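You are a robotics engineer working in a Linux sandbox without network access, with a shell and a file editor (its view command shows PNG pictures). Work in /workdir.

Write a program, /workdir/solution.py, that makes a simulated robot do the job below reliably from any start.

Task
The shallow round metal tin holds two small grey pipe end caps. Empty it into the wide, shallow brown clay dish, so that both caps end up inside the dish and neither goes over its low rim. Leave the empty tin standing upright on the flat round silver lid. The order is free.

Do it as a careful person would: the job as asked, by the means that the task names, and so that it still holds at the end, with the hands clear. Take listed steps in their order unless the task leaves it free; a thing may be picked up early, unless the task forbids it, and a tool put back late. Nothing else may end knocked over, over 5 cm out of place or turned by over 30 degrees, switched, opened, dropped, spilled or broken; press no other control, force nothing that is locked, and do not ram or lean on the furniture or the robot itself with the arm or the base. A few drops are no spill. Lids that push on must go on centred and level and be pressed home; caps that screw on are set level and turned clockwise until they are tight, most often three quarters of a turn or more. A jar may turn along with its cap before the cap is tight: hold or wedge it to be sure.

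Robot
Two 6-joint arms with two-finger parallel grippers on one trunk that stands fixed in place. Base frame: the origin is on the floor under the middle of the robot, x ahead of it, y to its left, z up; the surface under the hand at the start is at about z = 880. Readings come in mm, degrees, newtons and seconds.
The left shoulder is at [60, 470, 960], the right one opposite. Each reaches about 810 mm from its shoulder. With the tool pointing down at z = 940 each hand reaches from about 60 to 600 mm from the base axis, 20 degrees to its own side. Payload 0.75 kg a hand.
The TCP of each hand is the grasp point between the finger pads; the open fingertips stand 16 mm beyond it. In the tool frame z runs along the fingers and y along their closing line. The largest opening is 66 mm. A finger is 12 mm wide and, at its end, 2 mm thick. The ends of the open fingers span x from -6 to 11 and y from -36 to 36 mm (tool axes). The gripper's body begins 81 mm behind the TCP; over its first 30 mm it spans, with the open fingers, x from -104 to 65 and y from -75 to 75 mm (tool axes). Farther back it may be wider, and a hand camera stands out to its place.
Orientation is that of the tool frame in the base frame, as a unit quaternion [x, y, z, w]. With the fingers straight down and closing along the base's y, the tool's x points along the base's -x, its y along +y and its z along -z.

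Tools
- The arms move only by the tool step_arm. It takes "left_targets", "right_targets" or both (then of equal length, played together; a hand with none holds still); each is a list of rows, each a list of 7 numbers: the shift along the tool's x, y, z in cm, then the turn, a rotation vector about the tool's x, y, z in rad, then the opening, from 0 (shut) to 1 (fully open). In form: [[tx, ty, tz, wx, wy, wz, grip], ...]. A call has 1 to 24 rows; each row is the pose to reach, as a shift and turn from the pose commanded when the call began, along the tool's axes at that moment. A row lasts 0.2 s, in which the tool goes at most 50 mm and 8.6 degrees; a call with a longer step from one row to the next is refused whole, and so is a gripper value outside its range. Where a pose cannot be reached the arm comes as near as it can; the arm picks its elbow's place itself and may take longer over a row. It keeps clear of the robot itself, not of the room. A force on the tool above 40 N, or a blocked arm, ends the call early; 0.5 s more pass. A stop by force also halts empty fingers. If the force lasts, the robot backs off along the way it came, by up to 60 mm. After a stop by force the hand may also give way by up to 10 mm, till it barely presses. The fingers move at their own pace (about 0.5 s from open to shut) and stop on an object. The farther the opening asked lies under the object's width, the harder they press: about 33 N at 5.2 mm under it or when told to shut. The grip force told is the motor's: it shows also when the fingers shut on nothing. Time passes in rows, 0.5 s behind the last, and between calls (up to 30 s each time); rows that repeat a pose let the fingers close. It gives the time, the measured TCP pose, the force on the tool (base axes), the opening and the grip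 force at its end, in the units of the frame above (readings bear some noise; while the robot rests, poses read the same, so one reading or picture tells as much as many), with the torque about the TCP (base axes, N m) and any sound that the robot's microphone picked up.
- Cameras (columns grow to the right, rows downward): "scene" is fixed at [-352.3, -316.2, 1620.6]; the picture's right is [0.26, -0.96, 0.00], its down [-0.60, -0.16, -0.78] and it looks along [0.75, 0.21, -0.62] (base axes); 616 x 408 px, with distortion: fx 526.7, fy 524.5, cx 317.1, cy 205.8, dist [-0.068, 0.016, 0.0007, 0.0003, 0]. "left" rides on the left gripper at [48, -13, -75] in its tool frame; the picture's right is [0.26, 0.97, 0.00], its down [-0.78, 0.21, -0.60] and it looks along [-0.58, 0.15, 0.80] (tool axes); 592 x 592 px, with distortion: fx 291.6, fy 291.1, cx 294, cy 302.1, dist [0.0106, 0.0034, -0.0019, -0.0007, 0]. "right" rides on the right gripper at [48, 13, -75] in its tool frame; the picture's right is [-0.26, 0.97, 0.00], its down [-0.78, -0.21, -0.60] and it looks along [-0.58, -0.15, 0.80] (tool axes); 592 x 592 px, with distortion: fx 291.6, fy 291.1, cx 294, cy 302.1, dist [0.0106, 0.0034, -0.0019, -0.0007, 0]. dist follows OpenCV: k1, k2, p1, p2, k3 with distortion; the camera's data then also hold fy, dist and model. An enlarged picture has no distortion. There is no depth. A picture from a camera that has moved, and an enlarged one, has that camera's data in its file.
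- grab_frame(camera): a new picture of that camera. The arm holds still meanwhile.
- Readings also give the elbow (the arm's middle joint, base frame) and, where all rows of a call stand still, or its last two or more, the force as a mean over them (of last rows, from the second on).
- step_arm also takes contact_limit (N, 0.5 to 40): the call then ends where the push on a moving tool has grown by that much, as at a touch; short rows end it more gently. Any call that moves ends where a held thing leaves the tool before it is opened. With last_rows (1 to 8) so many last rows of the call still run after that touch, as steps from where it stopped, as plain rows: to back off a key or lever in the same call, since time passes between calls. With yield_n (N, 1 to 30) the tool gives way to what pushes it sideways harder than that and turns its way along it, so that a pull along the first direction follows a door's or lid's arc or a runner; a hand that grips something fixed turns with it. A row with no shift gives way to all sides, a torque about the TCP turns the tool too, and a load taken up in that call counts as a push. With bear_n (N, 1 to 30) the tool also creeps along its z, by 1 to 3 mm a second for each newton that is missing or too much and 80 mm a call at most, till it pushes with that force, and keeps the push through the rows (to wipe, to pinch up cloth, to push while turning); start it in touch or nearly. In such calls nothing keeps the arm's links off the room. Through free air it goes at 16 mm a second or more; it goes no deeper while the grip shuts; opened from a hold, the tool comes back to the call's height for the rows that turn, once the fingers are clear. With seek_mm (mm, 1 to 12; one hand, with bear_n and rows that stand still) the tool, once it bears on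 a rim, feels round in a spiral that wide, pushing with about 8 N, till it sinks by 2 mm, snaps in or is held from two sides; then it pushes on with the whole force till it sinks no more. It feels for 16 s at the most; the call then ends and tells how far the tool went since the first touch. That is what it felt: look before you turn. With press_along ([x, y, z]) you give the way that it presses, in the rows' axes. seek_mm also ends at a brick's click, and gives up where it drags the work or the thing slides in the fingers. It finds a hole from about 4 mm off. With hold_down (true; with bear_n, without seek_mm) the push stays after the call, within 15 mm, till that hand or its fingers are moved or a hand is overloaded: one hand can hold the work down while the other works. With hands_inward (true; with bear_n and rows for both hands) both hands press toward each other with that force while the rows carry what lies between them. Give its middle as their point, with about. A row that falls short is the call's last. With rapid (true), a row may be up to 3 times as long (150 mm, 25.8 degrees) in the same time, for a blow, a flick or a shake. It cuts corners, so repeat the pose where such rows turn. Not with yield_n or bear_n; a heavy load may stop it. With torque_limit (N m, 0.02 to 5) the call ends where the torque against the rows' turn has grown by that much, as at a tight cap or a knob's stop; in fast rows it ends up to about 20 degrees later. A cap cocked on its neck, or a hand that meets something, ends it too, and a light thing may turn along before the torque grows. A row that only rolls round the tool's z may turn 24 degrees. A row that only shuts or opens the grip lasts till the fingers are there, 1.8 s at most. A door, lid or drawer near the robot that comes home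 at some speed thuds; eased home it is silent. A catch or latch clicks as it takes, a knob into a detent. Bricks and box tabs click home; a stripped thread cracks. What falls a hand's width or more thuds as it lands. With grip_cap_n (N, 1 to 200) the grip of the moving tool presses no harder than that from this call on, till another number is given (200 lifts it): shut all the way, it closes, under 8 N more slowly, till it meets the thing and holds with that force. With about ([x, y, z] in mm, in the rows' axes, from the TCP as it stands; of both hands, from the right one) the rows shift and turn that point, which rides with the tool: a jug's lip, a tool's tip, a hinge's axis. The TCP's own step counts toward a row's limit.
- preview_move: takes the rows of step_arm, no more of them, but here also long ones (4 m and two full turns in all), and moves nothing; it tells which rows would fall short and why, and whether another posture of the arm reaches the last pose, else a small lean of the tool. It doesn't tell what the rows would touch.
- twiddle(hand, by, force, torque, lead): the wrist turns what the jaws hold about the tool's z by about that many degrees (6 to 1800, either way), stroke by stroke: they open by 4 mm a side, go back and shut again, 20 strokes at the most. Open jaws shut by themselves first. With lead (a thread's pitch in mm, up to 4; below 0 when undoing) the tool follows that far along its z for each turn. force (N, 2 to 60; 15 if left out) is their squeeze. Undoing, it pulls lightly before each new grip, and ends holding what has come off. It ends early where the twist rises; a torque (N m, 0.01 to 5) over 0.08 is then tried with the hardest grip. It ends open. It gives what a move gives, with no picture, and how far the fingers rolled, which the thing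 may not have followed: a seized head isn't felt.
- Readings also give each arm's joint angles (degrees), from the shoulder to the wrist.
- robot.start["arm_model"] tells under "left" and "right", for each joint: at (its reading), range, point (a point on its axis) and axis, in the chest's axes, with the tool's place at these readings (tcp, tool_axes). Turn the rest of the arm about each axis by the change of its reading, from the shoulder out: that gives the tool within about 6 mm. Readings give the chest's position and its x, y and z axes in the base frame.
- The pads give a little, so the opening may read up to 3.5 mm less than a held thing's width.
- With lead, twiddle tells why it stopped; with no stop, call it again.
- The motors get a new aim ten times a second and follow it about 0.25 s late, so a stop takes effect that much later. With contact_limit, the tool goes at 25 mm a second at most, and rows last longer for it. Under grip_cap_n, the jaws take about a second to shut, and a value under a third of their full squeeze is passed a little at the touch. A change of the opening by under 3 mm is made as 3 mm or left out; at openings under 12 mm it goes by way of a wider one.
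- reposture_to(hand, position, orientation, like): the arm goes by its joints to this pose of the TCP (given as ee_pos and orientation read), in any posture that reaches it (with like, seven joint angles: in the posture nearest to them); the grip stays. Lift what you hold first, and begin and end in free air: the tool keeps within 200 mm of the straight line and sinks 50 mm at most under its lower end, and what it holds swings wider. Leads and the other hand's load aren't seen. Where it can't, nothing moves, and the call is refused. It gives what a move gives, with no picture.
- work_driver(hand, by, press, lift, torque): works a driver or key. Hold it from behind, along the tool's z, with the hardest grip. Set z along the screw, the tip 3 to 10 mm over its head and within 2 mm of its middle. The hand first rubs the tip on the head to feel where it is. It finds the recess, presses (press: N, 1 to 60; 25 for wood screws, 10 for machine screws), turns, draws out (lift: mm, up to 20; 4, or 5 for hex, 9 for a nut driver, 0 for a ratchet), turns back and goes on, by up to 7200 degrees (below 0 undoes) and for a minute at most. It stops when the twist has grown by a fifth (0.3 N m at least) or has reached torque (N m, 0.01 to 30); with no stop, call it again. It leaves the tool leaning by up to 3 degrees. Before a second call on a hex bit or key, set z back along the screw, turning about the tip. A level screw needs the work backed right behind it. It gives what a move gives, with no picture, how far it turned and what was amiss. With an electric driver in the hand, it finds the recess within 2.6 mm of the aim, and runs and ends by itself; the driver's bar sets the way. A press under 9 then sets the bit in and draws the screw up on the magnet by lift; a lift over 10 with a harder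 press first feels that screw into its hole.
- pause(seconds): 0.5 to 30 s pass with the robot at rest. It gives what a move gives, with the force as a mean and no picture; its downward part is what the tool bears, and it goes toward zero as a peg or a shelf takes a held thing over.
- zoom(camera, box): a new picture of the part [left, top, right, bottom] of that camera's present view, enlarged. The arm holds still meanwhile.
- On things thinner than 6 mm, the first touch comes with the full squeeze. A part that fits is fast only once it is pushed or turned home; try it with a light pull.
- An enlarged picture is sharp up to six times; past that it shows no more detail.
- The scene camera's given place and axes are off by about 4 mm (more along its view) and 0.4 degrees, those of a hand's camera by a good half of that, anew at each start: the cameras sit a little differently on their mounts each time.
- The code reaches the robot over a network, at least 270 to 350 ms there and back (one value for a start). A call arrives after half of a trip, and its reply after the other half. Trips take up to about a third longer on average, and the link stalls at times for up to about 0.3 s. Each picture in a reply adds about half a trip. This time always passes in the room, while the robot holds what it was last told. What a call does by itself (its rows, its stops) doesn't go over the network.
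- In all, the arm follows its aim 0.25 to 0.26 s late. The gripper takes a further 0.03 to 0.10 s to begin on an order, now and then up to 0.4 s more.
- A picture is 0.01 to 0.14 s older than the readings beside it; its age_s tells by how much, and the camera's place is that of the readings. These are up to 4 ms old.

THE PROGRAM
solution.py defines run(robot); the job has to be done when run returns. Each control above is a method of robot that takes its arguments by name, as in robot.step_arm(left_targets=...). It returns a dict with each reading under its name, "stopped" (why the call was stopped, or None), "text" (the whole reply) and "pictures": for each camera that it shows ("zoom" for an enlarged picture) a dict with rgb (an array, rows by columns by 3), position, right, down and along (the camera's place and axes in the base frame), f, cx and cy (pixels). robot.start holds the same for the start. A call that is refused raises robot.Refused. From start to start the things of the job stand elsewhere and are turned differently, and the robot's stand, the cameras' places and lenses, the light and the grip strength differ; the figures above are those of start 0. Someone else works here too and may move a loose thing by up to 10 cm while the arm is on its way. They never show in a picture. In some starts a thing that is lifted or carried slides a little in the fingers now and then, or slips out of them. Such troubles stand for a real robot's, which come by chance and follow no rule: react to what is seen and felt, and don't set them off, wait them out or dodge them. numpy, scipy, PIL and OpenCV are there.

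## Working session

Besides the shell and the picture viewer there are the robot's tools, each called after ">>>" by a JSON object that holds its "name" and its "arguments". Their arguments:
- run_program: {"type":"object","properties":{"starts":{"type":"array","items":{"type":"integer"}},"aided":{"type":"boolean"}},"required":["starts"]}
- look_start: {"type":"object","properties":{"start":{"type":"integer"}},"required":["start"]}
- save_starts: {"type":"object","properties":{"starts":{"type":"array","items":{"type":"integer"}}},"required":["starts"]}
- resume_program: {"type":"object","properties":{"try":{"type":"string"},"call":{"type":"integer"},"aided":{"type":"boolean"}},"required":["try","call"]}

Start 0 reads:
clock: 0.0
left_ee_pos: [300.7, 469.8, 1157.6]
left_orientation: [-0.001, 1.0, 0.001, -0.004]
left_ft_force: [-1.0, 0.3, 0.2]
left_torque: [0.04, -0.01, 0.02]
left_opening: 66.0
left_finger_force: 0.1
left_joint angles: [0.1, -19.2, 0.0, 90.9, -0.1, 108.9, 0.1]
left_elbow: [18.1, 470.1, 1263.0]
right_ee_pos: [274.1, -316.3, 1166.8]
right_orientation: [0.0, 1.0, -0.003, -0.003]
right_ft_force: [0.3, -0.3, 0.5]
right_torque: [0.01, -0.03, -0.03]
right_opening: 66.0
right_finger_force: 0.1
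right_joint angles: [35.7, -14.4, 0.0, 84.7, 0.0, 110.2, 35.6]
right_elbow: [45.8, -480.2, 1264.9]
chest position: [-0.0, -0.0, 960.0]
chest axes: [[1.0, -0.0002, 0.0], [0.0002, 1.0, 0.0], [0.0, 0.0, 1.0]]
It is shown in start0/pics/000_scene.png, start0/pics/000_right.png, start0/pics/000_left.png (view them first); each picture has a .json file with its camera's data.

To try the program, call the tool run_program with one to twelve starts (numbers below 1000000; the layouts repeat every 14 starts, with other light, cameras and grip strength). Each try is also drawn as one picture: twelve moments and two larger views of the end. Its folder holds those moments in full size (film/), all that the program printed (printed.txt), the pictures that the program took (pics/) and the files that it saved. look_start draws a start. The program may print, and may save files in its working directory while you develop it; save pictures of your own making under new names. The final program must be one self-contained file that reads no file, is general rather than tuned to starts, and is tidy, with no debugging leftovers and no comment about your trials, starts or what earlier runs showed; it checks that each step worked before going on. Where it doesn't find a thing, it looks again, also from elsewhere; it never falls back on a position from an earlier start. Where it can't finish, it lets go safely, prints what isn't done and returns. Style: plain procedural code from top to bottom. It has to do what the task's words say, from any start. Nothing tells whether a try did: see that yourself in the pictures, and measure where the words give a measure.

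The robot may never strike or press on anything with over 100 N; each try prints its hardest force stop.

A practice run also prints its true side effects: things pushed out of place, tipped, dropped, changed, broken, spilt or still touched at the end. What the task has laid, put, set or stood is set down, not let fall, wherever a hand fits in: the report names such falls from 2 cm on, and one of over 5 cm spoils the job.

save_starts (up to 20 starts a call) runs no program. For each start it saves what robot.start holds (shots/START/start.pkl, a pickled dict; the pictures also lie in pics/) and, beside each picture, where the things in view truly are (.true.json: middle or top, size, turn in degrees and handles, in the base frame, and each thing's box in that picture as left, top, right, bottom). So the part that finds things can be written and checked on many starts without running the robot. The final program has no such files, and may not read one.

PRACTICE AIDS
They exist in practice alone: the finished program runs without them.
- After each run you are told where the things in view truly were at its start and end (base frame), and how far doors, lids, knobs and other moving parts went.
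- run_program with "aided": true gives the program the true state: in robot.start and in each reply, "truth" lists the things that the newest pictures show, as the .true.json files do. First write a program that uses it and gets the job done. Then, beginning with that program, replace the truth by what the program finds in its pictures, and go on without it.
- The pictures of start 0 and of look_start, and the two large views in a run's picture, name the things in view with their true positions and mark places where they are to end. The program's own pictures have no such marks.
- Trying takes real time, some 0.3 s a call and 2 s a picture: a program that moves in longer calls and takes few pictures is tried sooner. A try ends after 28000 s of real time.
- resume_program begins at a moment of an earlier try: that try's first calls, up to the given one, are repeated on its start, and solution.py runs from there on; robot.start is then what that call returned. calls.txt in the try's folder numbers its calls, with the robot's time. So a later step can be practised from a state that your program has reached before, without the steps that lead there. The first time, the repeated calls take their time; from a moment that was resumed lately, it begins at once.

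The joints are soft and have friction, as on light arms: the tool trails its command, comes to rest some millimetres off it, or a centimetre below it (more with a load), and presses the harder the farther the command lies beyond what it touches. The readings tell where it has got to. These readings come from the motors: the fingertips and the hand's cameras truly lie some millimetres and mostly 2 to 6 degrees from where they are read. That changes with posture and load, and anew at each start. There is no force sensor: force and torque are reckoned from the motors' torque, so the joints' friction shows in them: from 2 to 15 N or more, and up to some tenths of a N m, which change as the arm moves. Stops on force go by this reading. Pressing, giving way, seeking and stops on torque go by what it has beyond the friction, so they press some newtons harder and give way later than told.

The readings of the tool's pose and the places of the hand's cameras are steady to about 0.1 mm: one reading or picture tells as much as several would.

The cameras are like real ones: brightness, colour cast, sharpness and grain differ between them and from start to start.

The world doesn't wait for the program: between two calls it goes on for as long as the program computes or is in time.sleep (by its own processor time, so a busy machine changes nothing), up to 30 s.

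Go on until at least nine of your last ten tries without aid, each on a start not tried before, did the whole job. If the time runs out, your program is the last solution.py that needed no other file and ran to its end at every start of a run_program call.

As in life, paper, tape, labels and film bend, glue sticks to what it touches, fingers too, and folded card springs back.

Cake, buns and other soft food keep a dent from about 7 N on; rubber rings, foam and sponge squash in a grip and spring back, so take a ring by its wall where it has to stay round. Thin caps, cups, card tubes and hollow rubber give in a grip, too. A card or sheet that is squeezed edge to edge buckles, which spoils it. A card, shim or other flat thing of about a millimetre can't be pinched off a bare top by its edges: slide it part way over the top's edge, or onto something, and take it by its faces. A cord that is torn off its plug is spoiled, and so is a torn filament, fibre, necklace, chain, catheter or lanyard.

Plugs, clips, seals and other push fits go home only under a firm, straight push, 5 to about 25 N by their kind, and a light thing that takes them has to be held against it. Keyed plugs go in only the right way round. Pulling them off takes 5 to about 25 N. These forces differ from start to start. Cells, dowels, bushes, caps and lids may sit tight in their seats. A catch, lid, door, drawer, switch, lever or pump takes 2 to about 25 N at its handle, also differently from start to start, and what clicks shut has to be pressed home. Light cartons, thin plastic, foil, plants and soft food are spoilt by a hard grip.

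```bash
cd /workdir; ls -laR . | head -50; cat start0/pics/*.json; nproc; python3 -c "import cv2, scipy, numpy; print(cv2.__version__, scipy.__version__, numpy.__version__)"; pip list 2>/dev/null
```

```text
.:
total 16
drwxr-xr-x  4 agent agent 4096 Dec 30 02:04 .
drwxr-xr-x 22 root  root  4096 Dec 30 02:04 ..
drwxr-xr-x  2 agent agent 4096 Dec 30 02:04 pics
drwxr-xr-x  3 agent agent 4096 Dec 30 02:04 start0

./pics:
total 8
drwxr-xr-x 2 agent agent 4096 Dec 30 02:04 .
drwxr-xr-x 4 agent agent 4096 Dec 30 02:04 ..

./start0:
total 12
drwxr-xr-x 3 agent agent 4096 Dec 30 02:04 .
drwxr-xr-x 4 agent agent 4096 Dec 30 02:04 ..
drwxr-xr-x 2 agent agent 4096 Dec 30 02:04 pics

./start0/pics:
total 1404
drwxr-xr-x 2 agent agent   4096 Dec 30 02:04 .
drwxr-xr-x 3 agent agent   4096 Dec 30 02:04 ..
-rw-r--r-- 1 agent agent    274 Jan  1  1970 000_left.json
-rw-r--r-- 1 agent agent 470779 Jan  1  1970 000_left.png
-rw-r--r-- 1 agent agent    276 Jan  1  1970 000_right.json
-rw-r--r-- 1 agent agent 519943 Jan  1  1970 000_right.png
-rw-r--r-- 1 agent agent    274 Jan  1  1970 000_scene.json
-rw-r--r-- 1 agent agent 425520 Jan  1  1970 000_scene.png
{"position": [253.9, 456.6, 1234.3], "right": [-0.2587, 0.966, 0.0023], "down": [0.7808, 0.2077, 0.5892], "along": [0.5688, 0.1543, -0.8079], "f": 291.6, "cx": 294.0, "cy": 302.1, "fy": 291.1, "dist": [0.0106, 0.0034, -0.0019, -0.0007, 0], "model": "radial", "age_s": 0.042}{"position": [226.5, -303.7, 1241.1], "right": [0.2546, 0.967, -0.0078], "down": [0.7802, -0.2007, 0.5925], "along": [0.5714, -0.157, -0.8055], "f": 291.6, "cx": 294.0, "cy": 302.1, "fy": 291.1, "dist": [0.0106, 0.0034, -0.0019, -0.0007, 0], "model": "radial", "age_s": 0.047}{"position": [-352.3, -316.2, 1620.6], "right": [0.2647, -0.9643, 0.0], "down": [-0.6004, -0.1648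, -0.7825], "along": [0.7546, 0.2071, -0.6226], "f": 526.7, "cx": 317.1, "cy": 205.8, "fy": 524.5, "dist": [-0.068, 0.016, 0.0007, 0.0003, 0], "model": "radial", "age_s": 0.107}2
4.12.0 1.16.1 2.3.5
```

View /workdir/start0/pics/000_scene.png

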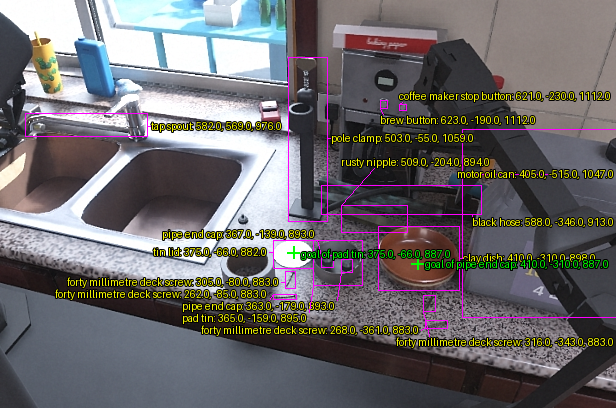

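View /workdir/start0/pics/000_right.png

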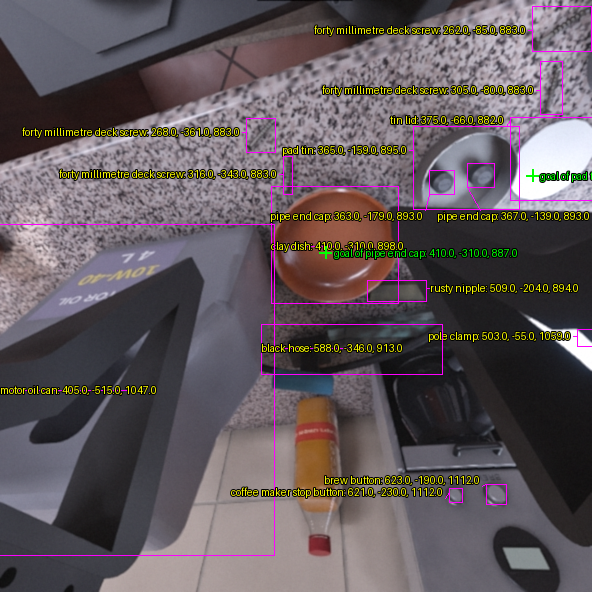

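View /workdir/start0/pics/000_left.png

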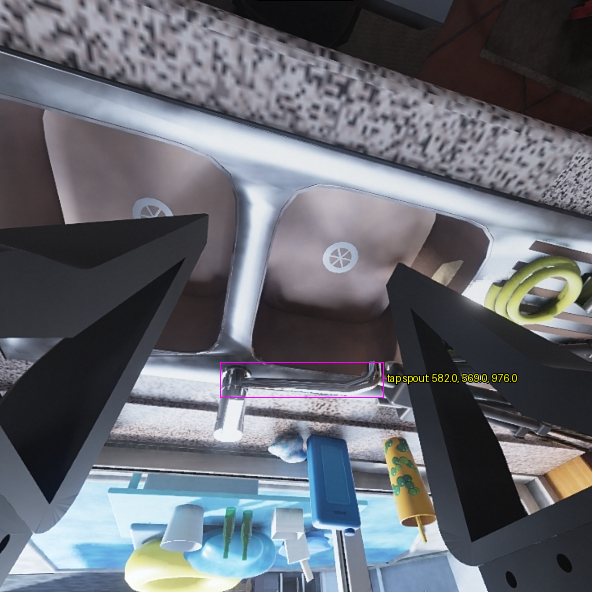

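>>> {"name": "save_starts", "arguments": {"starts": [0,1,2,3,4,5,6,7,8,9,10,11,12,13]}}

```text
shots/0: start.pkl, pics/000_scene.true.json, pics/000_right.true.json, pics/000_left.true.json
shots/1: start.pkl, pics/000_scene.true.json, pics/000_right.true.json, pics/000_left.true.json
shots/2: start.pkl, pics/000_scene.true.json, pics/000_right.true.json, pics/000_left.true.json
shots/3: start.pkl, pics/000_scene.true.json, pics/000_right.true.json, pics/000_left.true.json
shots/4: start.pkl, pics/000_scene.true.json, pics/000_right.true.json, pics/000_left.true.json
shots/5: start.pkl, pics/000_scene.true.json, pics/000_right.true.json, pics/000_left.true.json
shots/6: start.pkl, pics/000_scene.true.json, pics/000_right.true.json, pics/000_left.true.json
shots/7: start.pkl, pics/000_scene.true.json, pics/000_right.true.json, pics/000_left.true.json
shots/8: start.pkl, pics/000_scene.true.json, pics/000_right.true.json, pics/000_left.true.json
shots/9: start.pkl, pics/000_scene.true.json, pics/000_right.true.json, pics/000_left.true.json
shots/10: start.pkl, pics/000_scene.true.json, pics/000_right.true.json, pics/000_left.true.json
shots/11: start.pkl, pics/000_scene.true.json, pics/000_right.true.json, pics/000_left.true.json
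shots/12: start.pkl, pics/000_scene.true.json, pics/000_right.true.json, pics/000_left.true.json
shots/13: start.pkl, pics/000_scene.true.json, pics/000_right.true.json, pics/000_left.true.json
```

```bash
cd /workdir; ls -R shots/0; cat shots/0/pics/000_scene.true.json; python3 -c "
import pickle
d=pickle.load(open('shots/0/start.pkl','rb'))
for k,v in d.items():
    if k=='pictures':
        for c,p in v.items(): print(c,{a:(b if a!='rgb' else b.shape) for a,b in p.items()})
    else: print(k,':',v)
"
```

```text
shots/0:
pics
start.pkl

shots/0/pics:
000_left.json
000_left.png
000_left.true.json
000_right.json
000_right.png
000_right.true.json
000_scene.json
000_scene.png
000_scene.true.json
{"time_s": 0.0, "things": [{"name": "pipe end cap", "centre": [367.0, -139.0, 893.0], "size": [21.0, 21.0, 18.0], "yaw": -95.0, "tilt": 0, "foot_top_z": [884.0, 902.0], "box": [321, 255, 333, 267]}, {"name": "clay dish", "centre": [410.0, -310.0, 898.0], "size": [156.0, 148.0, 37.0], "yaw": -90.0, "tilt": 0, "foot_top_z": [880.0, 917.0], "box": [378, 226, 459, 290]}, {"name": "pipe end cap", "centre": [363.0, -179.0, 893.0], "size": [21.0, 21.0, 18.0], "yaw": -95.0, "tilt": 0, "foot_top_z": [884.0, 902.0], "box": [341, 259, 352, 272]}, {"name": "pad tin", "centre": [365.0, -159.0, 895.0], "size": [94.0, 94.0, 30.0], "yaw": -95.0, "tilt": 0, "foot_top_z": [880.0, 910.0], "box": [313, 240, 362, 285]}, {"name": "tin lid", "centre": [375.0, -66.0, 882.0], "size": [80.0, 80.0, 4.0], "yaw": -90.0, "tilt": 0, "foot_top_z": [880.0, 884.0], "box": [273, 240, 313, 268]}, {"name": "motor oil can", "centre": [405.0, -515.0, 1047.0], "size": [230.0, 108.0, 335.0], "yaw": -94.0, "tilt": 0, "foot_top_z": [880.0, 1215.0], "box": [462, 129, 639, 317]}, {"name": "forty millimetre deck screw", "centre":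 [268.0, -361.0, 883.0], "size": [40.0, 7.0, 8.0], "yaw": -60.0, "tilt": 30, "foot_top_z": [878.0, 889.0], "box": [425, 320, 447, 328]}, {"name": "forty millimetre deck screw", "centre": [316.0, -343.0, 883.0], "size": [40.0, 7.0, 8.0], "yaw": -20.0, "tilt": 30, "foot_top_z": [878.0, 889.0], "box": [423, 295, 435, 311]}, {"name": "tap spout", "centre": [582.0, 569.0, 976.0], "handles": [[583.0, 568.0, 981.0]], "moves": "turns", "axis": [0.0, 0.0, 1.0], "pivot": [698.0, 472.0, 886.0], "now": -40.0, "shut_open": [-60.0, 60.0], "box": [25, 113, 147, 136]}, {"name": "coffee maker stop button", "centre": [621.0, -230.0, 1112.0], "handles": [[617.0, -230.0, 1112.0]], "moves": "slides", "axis": [1.0, -0.05, 0.0], "now": -0.0, "shut_open": [0.0, 4.0], "box": [399, 104, 406, 110]}, {"name": "forty millimetre deck screw", "centre": [262.0, -85.0, 883.0], "size": [40.0, 7.0, 8.0], "yaw": -72.0, "tilt": 30, "foot_top_z": [878.0, 889.0], "box": [273, 294, 296, 299]}, {"name": "forty millimetre deck screw", "centre": [305.0, -80.0, 883.0], "size": [40.0, 7.0, 8.0], "yaw": -5.0, "tilt": 30, "foot_top_z": [878.0, 889.0], "box": [285, 271, 295, 288]}, {"name": "pole clamp", "centre": [503.0, -55.0, 1059.0], "size": [75.0, 91.0, 359.0], "yaw": -90.0, "tilt": 0, "foot_top_z": [880.0, 1239.0], "box": [288, 57, 327, 221]}, {"name": "brew button", "centre": [623.0, -190.0, 1112.0], "handles": [[619.0, -190.0, 1112.0]], "moves": "slides", "axis": [1.0, -0.05, 0.0], "now": -0.0, "shut_open": [0.0, 4.0], "box": [380, 100, 387, 108]}, {"name": "rusty nipple", "centre": [509.0, -204.0, 894.0], "size": [140.0, 30.0, 30.0], "yaw": -102.0, "tilt": 22, "foot_top_z": [874.0, 913.0], "box": [341, 205, 407, 232]}, {"name": "black hose", "centre": [588.0, -346.0, 913.0], "corners": [[626.0, -615.0, 887.0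], [488.0, -122.0, 930.0], [460.0, -108.0, 938.0], [626.0, -615.0, 887.0]], "top_z": 938.0, "box": [321, 185, 481, 214]}]}stopped : None
text : clock: 0.0
left_ee_pos: [300.7, 469.8, 1157.6]
left_orientation: [-0.001, 1.0, 0.001, -0.004]
left_ft_force: [-1.0, 0.3, 0.2]
left_torque: [0.04, -0.01, 0.02]
left_opening: 66.0
left_finger_force: 0.1
left_joint angles: [0.1, -19.2, 0.0, 90.9, -0.1, 108.9, 0.1]
left_elbow: [18.1, 470.1, 1263.0]
right_ee_pos: [274.1, -316.3, 1166.8]
right_orientation: [0.0, 1.0, -0.003, -0.003]
right_ft_force: [0.3, -0.3, 0.5]
right_torque: [0.01, -0.03, -0.03]
right_opening: 66.0
right_finger_force: 0.1
right_joint angles: [35.7, -14.4, 0.0, 84.7, 0.0, 110.2, 35.6]
right_elbow: [45.8, -480.2, 1264.9]
chest position: [-0.0, -0.0, 960.0]
chest axes: [[1.0, -0.0002, 0.0], [0.0002, 1.0, 0.0], [0.0, 0.0, 1.0]]
clock : 0.0
left_ee_pos : [300.7, 469.8, 1157.6]
left_orientation : [-0.001, 1.0, 0.001, -0.004]
left_ft_force : [-1.0, 0.3, 0.2]
left_torque : [0.04, -0.01, 0.02]
left_opening : 66.0
left_finger_force : 0.1
left_joint angles : [0.1, -19.2, 0.0, 90.9, -0.1, 108.9, 0.1]
left_elbow : [18.1, 470.1, 1263.0]
right_ee_pos : [274.1, -316.3, 1166.8]
right_orientation : [0.0, 1.0, -0.003, -0.003]
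right_ft_force : [0.3, -0.3, 0.5]
right_torque : [0.01, -0.03, -0.03]
right_opening : 66.0
right_finger_force : 0.1
right_joint angles : [35.7, -14.4, 0.0, 84.7, 0.0, 110.2, 35.6]
right_elbow : [45.8, -480.2, 1264.9]
chest position : [-0.0, -0.0, 960.0]
chest axes : [[1.0, -0.0002, 0.0], [0.0002, 1.0, 0.0], [0.0, 0.0, 1.0]]
scene {'position': array([-352.3, -316.2, 1620.6]), 'right': array([ 0.2647, -0.9643,  0.    ]), 'down': array([-0.6004, -0.1648, -0.7825]), 'along': array([ 0.7546,  0.2071, -0.6226]), 'f': 526.7, 'cx': 317.1, 'cy': 205.8, 'fy': 524.5, 'dist': array([-0.068 ,  0.016 ,  0.0007,  0.0003,  0.    ]), 'model': 'radial', 'age_s': 0.107, 'rgb': (408, 616, 3)}
right {'position': array([ 226.5, -303.7, 1241.1]), 'right': array([ 0.2546,  0.967 , -0.0078]), 'down': array([ 0.7802, -0.2007,  0.5925]), 'along': array([ 0.5714, -0.157 , -0.8055]), 'f': 291.6, 'cx': 294.0, 'cy': 302.1, 'fy': 291.1, 'dist': array([ 0.0106,  0.0034, -0.0019, -0.0007,  0.    ]), 'model': 'radial', 'age_s': 0.047, 'rgb': (592, 592, 3)}
left {'position': array([ 253.9,  456.6, 1234.3]), 'right': array([-0.2587,  0.966 ,  0.0023]), 'down': array([0.7808, 0.2077, 0.5892]), 'along': array([ 0.5688,  0.1543, -0.8079]), 'f': 291.6, 'cx': 294.0, 'cy': 302.1, 'fy': 291.1, 'dist': array([ 0.0106,  0.0034, -0.0019, -0.0007,  0.    ]), 'model': 'radial', 'age_s': 0.042, 'rgb': (592, 592, 3)}
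arm_model : {'left': {'at': [0.09, -19.23, 0.0, 90.87, -0.07, 108.88, 0.14], 'range': [[-175.0, 175.0], [-104.0, 70.0], [0.0, 0.0], [2.0, 178.0], [-175.0, 175.0], [-105.0, 126.0], [-175.0, 175.0]], 'point': [[60.0, 470.0, -48.1], [60.0, 470.0, 0.0], [60.0, 470.0, 0.0], [17.4, 470.1, 302.9], [207.2, 469.8, 365.9], [302.1, 469.6, 397.4], [301.2, 469.8, 292.6]], 'axis': [[0.0, 0.0, -1.0], [0.0015, 1.0, 0.0], [0.0, 0.0, 0.0], [0.0015, 1.0, 0.0], [-0.9491, 0.0015, -0.315], [0.0011, 1.0, 0.0012], [0.009, -0.0012, 1.0]], 'slides': [False, False, False, False, False, False, False], 'tcp': [300.4, 469.9, 197.6], 'tool_axes': [[-1.0, -0.0022, 0.0082], [-0.0021, 1.0, 0.0012], [-0.0082, 0.0012, -1.0]]}, 'right': {'at': [35.69, -14.44, 0.0, 84.72, -0.02, 110.19, 35.59], 'range': [[-175.0, 175.0], [-104.0, 70.0], [0.0, 0.0], [2.0, 178.0], [-175.0, 175.0], [-105.0, 126.0], [-175.0, 175.0]], 'point': [[60.0, -470.0, -48.0], [60.0, -470.0, 0.0], [60.0, -470.0, 0.0], [46.1, -480.0, 305.4], [199.0, -370.2, 372.9], [275.4, -315.3, 406.6], [274.8, -315.8, 301.9]], 'axis': [[0.0, 0.0, 1.0], [-0.5833, 0.8122, 0.0], [0.0, 0.0, 0.0], [-0.5833, 0.8122, 0.0], [0.7646, 0.5491, 0.3374], [-0.5833, 0.8123, -0.0003], [-0.0064, -0.005, -1.0]], 'slides': [False, False, False, False, False, False, False], 'tcp': [274.2, -316.3, 206.9], 'tool_axes': [[-1.0, -0.0008, 0.0057], [-0.0008, 1.0, -0.005], [-0.0057, -0.005, -1.0]]}}
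```

```bash
cd /workdir; cat > summ.py <<'E'
import pickle,json,sys
import numpy as np
for s in map(int,sys.argv[1:]):
    d=pickle.load(open(f'shots/{s}/start.pkl','rb'))
    print('==',s,'L',d['left_ee_pos'],'R',d['right_ee_pos'],'chest',d['chest position'],'cam',d['pictures']['scene']['position'],d['pictures']['scene']['along'],d['pictures']['scene']['f'],d['pictures']['scene']['rgb'].shape)
    seen=set()
    for c in ['scene','left','right']:
        for t in json.load(open(f'shots/{s}/pics/000_{c}.true.json'))['things']:
            k=(t['name'],tuple(t['centre']))
            if k in seen: continue
            seen.add(k)
            if 'size' in t and 'screw' not in t['name']: print('   ',c,t['name'],t['centre'],t['size'],t['yaw'],t['tilt'],t['foot_top_z'])
E
python3 summ.py $(seq 0 13)
python3 -c "
from PIL import Image
for k,rng in enumerate([range(0,6),range(6,12),range(12,14)]):
    W=Image.new('RGB',(616*2+200,440*3))
    for i,s in enumerate(rng):
        W.paste(Image.open(f'shots/{s}/pics/000_scene.png'),((i%2)*700,(i//2)*440))
    W.save(f'pics/m{k}.png')
"
```

```text
== 0 L [300.7, 469.8, 1157.6] R [274.1, -316.3, 1166.8] chest [-0.0, -0.0, 960.0] cam [-352.3 -316.2 1620.6] [ 0.7546  0.2071 -0.6226] 526.7 (408, 616, 3)
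    scene pipe end cap [367.0, -139.0, 893.0] [21.0, 21.0, 18.0] -95.0 0 [884.0, 902.0]
    scene clay dish [410.0, -310.0, 898.0] [156.0, 148.0, 37.0] -90.0 0 [880.0, 917.0]
    scene pipe end cap [363.0, -179.0, 893.0] [21.0, 21.0, 18.0] -95.0 0 [884.0, 902.0]
    scene pad tin [365.0, -159.0, 895.0] [94.0, 94.0, 30.0] -95.0 0 [880.0, 910.0]
    scene tin lid [375.0, -66.0, 882.0] [80.0, 80.0, 4.0] -90.0 0 [880.0, 884.0]
    scene motor oil can [405.0, -515.0, 1047.0] [230.0, 108.0, 335.0] -94.0 0 [880.0, 1215.0]
    scene pole clamp [503.0, -55.0, 1059.0] [75.0, 91.0, 359.0] -90.0 0 [880.0, 1239.0]
    scene rusty nipple [509.0, -204.0, 894.0] [140.0, 30.0, 30.0] -102.0 22 [874.0, 913.0]
== 1 L [300.4, 470.1, 1148.5] R [275.7, -223.1, 1153.4] chest [-0.0, 0.0, 959.9] cam [ 329.3  678.1 1735.5] [ 0.0885 -0.7841 -0.6142] 526.7 (408, 616, 3)
    scene pipe end cap [560.0, -150.0, 893.0] [21.0, 21.0, 18.0] -90.0 0 [884.0, 902.0]
    scene clay dish [560.0, -310.0, 898.0] [156.0, 148.0, 37.0] -90.0 0 [880.0, 917.0]
    scene pipe end cap [560.0, -190.0, 893.0] [21.0, 21.0, 18.0] -90.0 0 [884.0, 902.0]
    scene pad tin [560.0, -170.0, 895.0] [94.0, 94.0, 30.0] -90.0 0 [880.0, 910.0]
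    scene tin lid [544.0, -63.0, 882.0] [80.0, 80.0, 4.0] -1.0 0 [880.0, 884.0]
    scene duct tape [436.0, -7.0, 905.0] [100.0, 95.0, 50.0] -90.0 0 [880.0, 930.0]
    scene motor oil can [555.0, -515.0, 1047.0] [230.0, 108.0, 335.0] -94.0 0 [880.0, 1215.0]
    scene pole clamp [653.0, -55.0, 1059.0] [75.0, 91.0, 359.0] -90.0 0 [880.0, 1239.0]
== 2 L [397.7, 469.6, 1134.1] R [300.2, -291.2, 1138.7] chest [0.0, 0.1, 959.9] cam [ 741.2  514.5 1820.2] [-0.2772 -0.6334 -0.7225] 526.7 (408, 616, 3)
    scene pipe end cap [560.0, -150.0, 893.0] [21.0, 21.0, 18.0] -90.0 0 [884.0, 902.0]
    scene clay dish [560.0, -310.0, 898.0] [156.0, 148.0, 37.0] -90.0 0 [880.0, 917.0]
    scene pipe end cap [560.0, -190.0, 893.0] [21.0, 21.0, 18.0] -90.0 0 [884.0, 902.0]
    scene pad tin [560.0, -170.0, 895.0] [94.0, 94.0, 30.0] -90.0 0 [880.0, 910.0]
    scene tin lid [543.0, -66.0, 882.0] [80.0, 80.0, 4.0] -8.0 0 [880.0, 884.0]
    scene motor oil can [555.0, -515.0, 1047.0] [230.0, 108.0, 335.0] -94.0 0 [880.0, 1215.0]
    scene duct tape [436.0, -7.0, 905.0] [100.0, 95.0, 50.0] -90.0 0 [880.0, 930.0]
    scene pole clamp [653.0, -55.0, 1059.0] [75.0, 91.0, 359.0] -90.0 0 [880.0, 1239.0]
    scene rusty nipple [659.0, -204.0, 894.0] [140.0, 30.0, 30.0] -102.0 22 [874.0, 913.0]
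== 3 L [300.4, 470.0, 1157.9] R [303.5, -288.1, 1167.3] chest [0.1, 0.0, 959.9] cam [ 462.9  755.3 1668. ] [-0.1086 -0.7517 -0.6505] 457.7 (408, 616, 3)
    scene pipe end cap [480.0, -142.0, 893.0] [21.0, 21.0, 18.0] -98.0 0 [884.0, 902.0]
    scene clay dish [510.0, -310.0, 898.0] [156.0, 148.0, 37.0] -90.0 0 [880.0, 917.0]
    scene pipe end cap [474.0, -182.0, 893.0] [21.0, 21.0, 18.0] -98.0 0 [884.0, 902.0]
    scene pad tin [477.0, -162.0, 895.0] [94.0, 94.0, 30.0] -98.0 0 [880.0, 910.0]
    scene tin lid [475.0, -66.0, 882.0] [80.0, 80.0, 4.0] -90.0 0 [880.0, 884.0]
    scene motor oil can [505.0, -515.0, 1047.0] [230.0, 108.0, 335.0] -94.0 0 [880.0, 1215.0]
    scene duct tape [386.0, -7.0, 905.0] [100.0, 95.0, 50.0] -90.0 0 [880.0, 930.0]
    scene pole clamp [603.0, -55.0, 1059.0] [75.0, 91.0, 359.0] -90.0 0 [880.0, 1239.0]
    scene rusty nipple [609.0, -204.0, 894.0] [140.0, 30.0, 30.0] -102.0 22 [874.0, 913.0]
== 4 L [396.7, 470.2, 1100.4] R [366.6, -311.1, 1104.1] chest [-0.0, -0.1, 959.9] cam [ 125.8  555.5 1798. ] [ 0.2161 -0.6928 -0.688 ] 526.7 (408, 616, 3)
    scene pipe end cap [460.0, -150.0, 893.0] [21.0, 21.0, 18.0] -90.0 0 [884.0, 902.0]
    scene clay dish [460.0, -310.0, 898.0] [156.0, 148.0, 37.0] -90.0 0 [880.0, 917.0]
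    scene pipe end cap [460.0, -190.0, 893.0] [21.0, 21.0, 18.0] -90.0 0 [884.0, 902.0]
    scene pad tin [460.0, -170.0, 895.0] [94.0, 94.0, 30.0] -90.0 0 [880.0, 910.0]
    scene tin lid [447.0, -48.0, 882.0] [80.0, 80.0, 4.0] -167.0 0 [880.0, 884.0]
    scene motor oil can [455.0, -515.0, 1047.0] [230.0, 108.0, 335.0] -94.0 0 [880.0, 1215.0]
    scene rusty nipple [559.0, -204.0, 894.0] [140.0, 30.0, 30.0] -102.0 22 [874.0, 913.0]
    scene pole clamp [553.0, -55.0, 1059.0] [75.0, 91.0, 359.0] -90.0 0 [880.0, 1239.0]
== 5 L [300.1, 470.0, 1158.1] R [268.6, -321.7, 1197.4] chest [-0.1, -0.2, 960.3] cam [ 614.3 -510.8 1821.6] [-0.2815  0.3308 -0.9007] 451.1 (408, 616, 3)
    scene pipe end cap [460.0, -200.0, 893.0] [21.0, 21.0, 18.0] -90.0 0 [884.0, 902.0]
    scene clay dish [460.0, -360.0, 898.0] [156.0, 148.0, 37.0] -90.0 0 [880.0, 917.0]
    scene pipe end cap [460.0, -240.0, 893.0] [21.0, 21.0, 18.0] -90.0 0 [884.0, 902.0]
    scene pad tin [460.0, -220.0, 895.0] [94.0, 94.0, 30.0] -90.0 0 [880.0, 910.0]
    scene tin lid [439.0, -61.0, 882.0] [80.0, 80.0, 4.0] 180.0 0 [880.0, 884.0]
    scene motor oil can [455.0, -565.0, 1047.0] [230.0, 108.0, 335.0] -94.0 0 [880.0, 1215.0]
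    scene pole clamp [553.0, -105.0, 1059.0] [75.0, 91.0, 359.0] -90.0 0 [880.0, 1239.0]
    scene duct tape [336.0, -57.0, 905.0] [100.0, 95.0, 50.0] -90.0 0 [880.0, 930.0]
    scene rusty nipple [559.0, -254.0, 894.0] [140.0, 30.0, 30.0] -102.0 22 [874.0, 913.0]
== 6 L [300.9, 469.7, 1158.5] R [255.3, -331.8, 1176.0] chest [0.1, -0.1, 960.1] cam [-429.3 -369.1 1546.7] [ 0.7745  0.3512 -0.5261] 526.7 (408, 616, 3)
    scene pipe end cap [339.0, -200.0, 893.0] [21.0, 21.0, 18.0] -92.0 0 [884.0, 902.0]
    scene clay dish [410.0, -360.0, 898.0] [156.0, 148.0, 37.0] -90.0 0 [880.0, 917.0]
    scene pipe end cap [337.0, -240.0, 893.0] [21.0, 21.0, 18.0] -92.0 0 [884.0, 902.0]
    scene pad tin [338.0, -220.0, 895.0] [94.0, 94.0, 30.0] -92.0 0 [880.0, 910.0]
    scene tin lid [375.0, -116.0, 882.0] [80.0, 80.0, 4.0] -90.0 0 [880.0, 884.0]
    scene motor oil can [405.0, -565.0, 1047.0] [230.0, 108.0, 335.0] -94.0 0 [880.0, 1215.0]
    scene pole clamp [503.0, -105.0, 1059.0] [75.0, 91.0, 359.0] -90.0 0 [880.0, 1239.0]
    scene duct tape [286.0, -57.0, 905.0] [100.0, 95.0, 50.0] -90.0 0 [880.0, 930.0]
    scene rusty nipple [509.0, -254.0, 894.0] [140.0, 30.0, 30.0] -102.0 22 [874.0, 913.0]
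== 7 L [288.7, 33.3, 1102.2] R [304.1, -324.8, 1147.1] chest [-0.0, 0.1, 960.0] cam [ 647.9 -850.  1894.5] [-0.243   0.5817 -0.7763] 526.7 (408, 616, 3)
    scene pipe end cap [460.0, -150.0, 893.0] [21.0, 21.0, 18.0] -90.0 0 [884.0, 902.0]
    scene clay dish [460.0, -310.0, 898.0] [156.0, 148.0, 37.0] -90.0 0 [880.0, 917.0]
    scene pipe end cap [460.0, -190.0, 893.0] [21.0, 21.0, 18.0] -90.0 0 [884.0, 902.0]
    scene pad tin [460.0, -170.0, 895.0] [94.0, 94.0, 30.0] -90.0 0 [880.0, 910.0]
    scene tin lid [448.0, -40.0, 882.0] [80.0, 80.0, 4.0] -91.0 0 [880.0, 884.0]
    scene duct tape [336.0, -7.0, 905.0] [100.0, 95.0, 50.0] -90.0 0 [880.0, 930.0]
    scene motor oil can [455.0, -515.0, 1047.0] [230.0, 108.0, 335.0] -94.0 0 [880.0, 1215.0]
    scene pole clamp [553.0, -55.0, 1059.0] [75.0, 91.0, 359.0] -90.0 0 [880.0, 1239.0]
    scene drip emitter [496.0, 69.0, 890.0] [22.0, 21.0, 21.0] -90.0 0 [880.0, 901.0]
    scene rusty nipple [559.0, -204.0, 894.0] [140.0, 30.0, 30.0] -102.0 22 [874.0, 913.0]
== 8 L [397.3, 469.7, 1128.2] R [331.2, -344.3, 1131.9] chest [0.1, -0.0, 959.9] cam [ 456.8  604.1 1802.6] [-0.1171 -0.6997 -0.7048] 526.7 (408, 616, 3)
    scene pipe end cap [460.0, -150.0, 893.0] [21.0, 21.0, 18.0] -90.0 0 [884.0, 902.0]
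    scene clay dish [460.0, -310.0, 898.0] [156.0, 148.0, 37.0] -90.0 0 [880.0, 917.0]
    scene pipe end cap [460.0, -190.0, 893.0] [21.0, 21.0, 18.0] -90.0 0 [884.0, 902.0]
    scene pad tin [460.0, -170.0, 895.0] [94.0, 94.0, 30.0] -90.0 0 [880.0, 910.0]
    scene tin lid [441.0, -9.0, 882.0] [80.0, 80.0, 4.0] -179.0 0 [880.0, 884.0]
    scene motor oil can [455.0, -515.0, 1047.0] [230.0, 108.0, 335.0] -94.0 0 [880.0, 1215.0]
    scene rusty nipple [559.0, -204.0, 894.0] [140.0, 30.0, 30.0] -102.0 22 [874.0, 913.0]
== 9 L [300.3, 470.0, 1158.0] R [310.0, -281.6, 1175.6] chest [-0.0, -0.1, 960.1] cam [ 741.2  782.6 2055.6] [-0.298  -0.5806 -0.7577] 526.7 (408, 616, 3)
    scene pipe end cap [482.0, -142.0, 893.0] [21.0, 21.0, 18.0] -79.0 0 [884.0, 902.0]
    scene clay dish [510.0, -310.0, 898.0] [156.0, 148.0, 37.0] -90.0 0 [880.0, 917.0]
    scene pipe end cap [490.0, -182.0, 893.0] [21.0, 21.0, 18.0] -79.0 0 [884.0, 902.0]
    scene pad tin [486.0, -162.0, 895.0] [94.0, 94.0, 30.0] -79.0 0 [880.0, 910.0]
    scene tin lid [494.0, -37.0, 882.0] [80.0, 80.0, 4.0] 172.0 0 [880.0, 884.0]
    scene motor oil can [505.0, -515.0, 1047.0] [230.0, 108.0, 335.0] -94.0 0 [880.0, 1215.0]
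    scene duct tape [386.0, -7.0, 905.0] [100.0, 95.0, 50.0] -90.0 0 [880.0, 930.0]
    scene pole clamp [603.0, -55.0, 1059.0] [75.0, 91.0, 359.0] -90.0 0 [880.0, 1239.0]
    scene rusty nipple [609.0, -204.0, 894.0] [140.0, 30.0, 30.0] -102.0 22 [874.0, 913.0]
== 10 L [396.5, 470.3, 1100.5] R [274.4, -316.3, 1104.2] chest [0.1, -0.0, 960.1] cam [ 713.4 -506.1 1736.2] [-0.3921  0.3676 -0.8433] 471.1 (408, 616, 3)
    scene pipe end cap [460.0, -150.0, 893.0] [21.0, 21.0, 18.0] -90.0 0 [884.0, 902.0]
    scene clay dish [460.0, -310.0, 898.0] [156.0, 148.0, 37.0] -90.0 0 [880.0, 917.0]
    scene pipe end cap [460.0, -190.0, 893.0] [21.0, 21.0, 18.0] -90.0 0 [884.0, 902.0]
    scene pad tin [460.0, -170.0, 895.0] [94.0, 94.0, 30.0] -90.0 0 [880.0, 910.0]
    scene tin lid [452.0, -45.0, 882.0] [80.0, 80.0, 4.0] -179.0 0 [880.0, 884.0]
    scene motor oil can [455.0, -515.0, 1047.0] [230.0, 108.0, 335.0] -94.0 0 [880.0, 1215.0]
    scene rusty nipple [559.0, -204.0, 894.0] [140.0, 30.0, 30.0] -102.0 22 [874.0, 913.0]
    scene duct tape [336.0, -7.0, 905.0] [100.0, 95.0, 50.0] -90.0 0 [880.0, 930.0]
    scene pole clamp [553.0, -55.0, 1059.0] [75.0, 91.0, 359.0] -90.0 0 [880.0, 1239.0]
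== 11 L [396.6, 471.0, 1099.3] R [283.7, -308.0, 1104.1] chest [-0.1, 0.1, 960.1] cam [ 773.4 -532.6 1734. ] [-0.4317  0.368  -0.8235] 471.0 (408, 616, 3)
    scene pipe end cap [460.0, -200.0, 893.0] [21.0, 21.0, 18.0] -90.0 0 [884.0, 902.0]
    scene clay dish [460.0, -360.0, 898.0] [156.0, 148.0, 37.0] -90.0 0 [880.0, 917.0]
    scene pipe end cap [460.0, -240.0, 893.0] [21.0, 21.0, 18.0] -90.0 0 [884.0, 902.0]
    scene pad tin [460.0, -220.0, 895.0] [94.0, 94.0, 30.0] -90.0 0 [880.0, 910.0]
    scene tin lid [448.0, -68.0, 882.0] [80.0, 80.0, 4.0] -93.0 0 [880.0, 884.0]
    scene duct tape [336.0, -57.0, 905.0] [100.0, 95.0, 50.0] -90.0 0 [880.0, 930.0]
    scene motor oil can [455.0, -565.0, 1047.0] [230.0, 108.0, 335.0] -94.0 0 [880.0, 1215.0]
    scene pole clamp [553.0, -105.0, 1059.0] [75.0, 91.0, 359.0] -90.0 0 [880.0, 1239.0]
    scene rusty nipple [559.0, -254.0, 894.0] [140.0, 30.0, 30.0] -102.0 22 [874.0, 913.0]
    scene corroded flat bar [621.0, -240.0, 912.0] [260.0, 22.0, 16.0] -102.0 4 [901.0, 923.0]
== 12 L [396.7, 469.4, 1099.2] R [338.8, -344.7, 1103.7] chest [0.1, 0.0, 959.9] cam [-234.3 -419.9 1603.5] [ 0.6685  0.408  -0.6218] 526.7 (408, 616, 3)
    scene pipe end cap [460.0, -150.0, 893.0] [21.0, 21.0, 18.0] -90.0 0 [884.0, 902.0]
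    scene clay dish [460.0, -310.0, 898.0] [156.0, 148.0, 37.0] -90.0 0 [880.0, 917.0]
    scene pipe end cap [460.0, -190.0, 893.0] [21.0, 21.0, 18.0] -90.0 0 [884.0, 902.0]
    scene pad tin [460.0, -170.0, 895.0] [94.0, 94.0, 30.0] -90.0 0 [880.0, 910.0]
    scene tin lid [440.0, -37.0, 882.0] [80.0, 80.0, 4.0] 86.0 0 [880.0, 884.0]
    scene motor oil can [455.0, -515.0, 1047.0] [230.0, 108.0, 335.0] -94.0 0 [880.0, 1215.0]
    scene rusty nipple [559.0, -204.0, 894.0] [140.0, 30.0, 30.0] -102.0 22 [874.0, 913.0]
    scene sprinkler base [640.0, -393.0, 931.0] [95.0, 69.0, 103.0] -90.0 0 [880.0, 983.0]
== 13 L [300.0, 469.9, 1153.0] R [316.3, -273.9, 1156.2] chest [-0.2, -0.1, 959.9] cam [ 387.3  720.3 1703.4] [-0.0477 -0.8038 -0.593 ] 526.7 (408, 616, 3)
    scene pipe end cap [460.0, -150.0, 893.0] [21.0, 21.0, 18.0] -90.0 0 [884.0, 902.0]
    scene clay dish [460.0, -310.0, 898.0] [156.0, 148.0, 37.0] -90.0 0 [880.0, 917.0]
    scene pipe end cap [460.0, -190.0, 893.0] [21.0, 21.0, 18.0] -90.0 0 [884.0, 902.0]
    scene pad tin [460.0, -170.0, 895.0] [94.0, 94.0, 30.0] -90.0 0 [880.0, 910.0]
    scene tin lid [441.0, -42.0, 882.0] [80.0, 80.0, 4.0] 87.0 0 [880.0, 884.0]
    scene motor oil can [455.0, -515.0, 1047.0] [230.0, 108.0, 335.0] -94.0 0 [880.0, 1215.0]
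    scene pole clamp [553.0, -55.0, 1059.0] [75.0, 91.0, 359.0] -90.0 0 [880.0, 1239.0]
    scene rusty nipple [559.0, -204.0, 894.0] [140.0, 30.0, 30.0] -102.0 22 [874.0, 913.0]
    scene duct tape [336.0, -7.0, 905.0] [100.0, 95.0, 50.0] -90.0 0 [880.0, 930.0]
```

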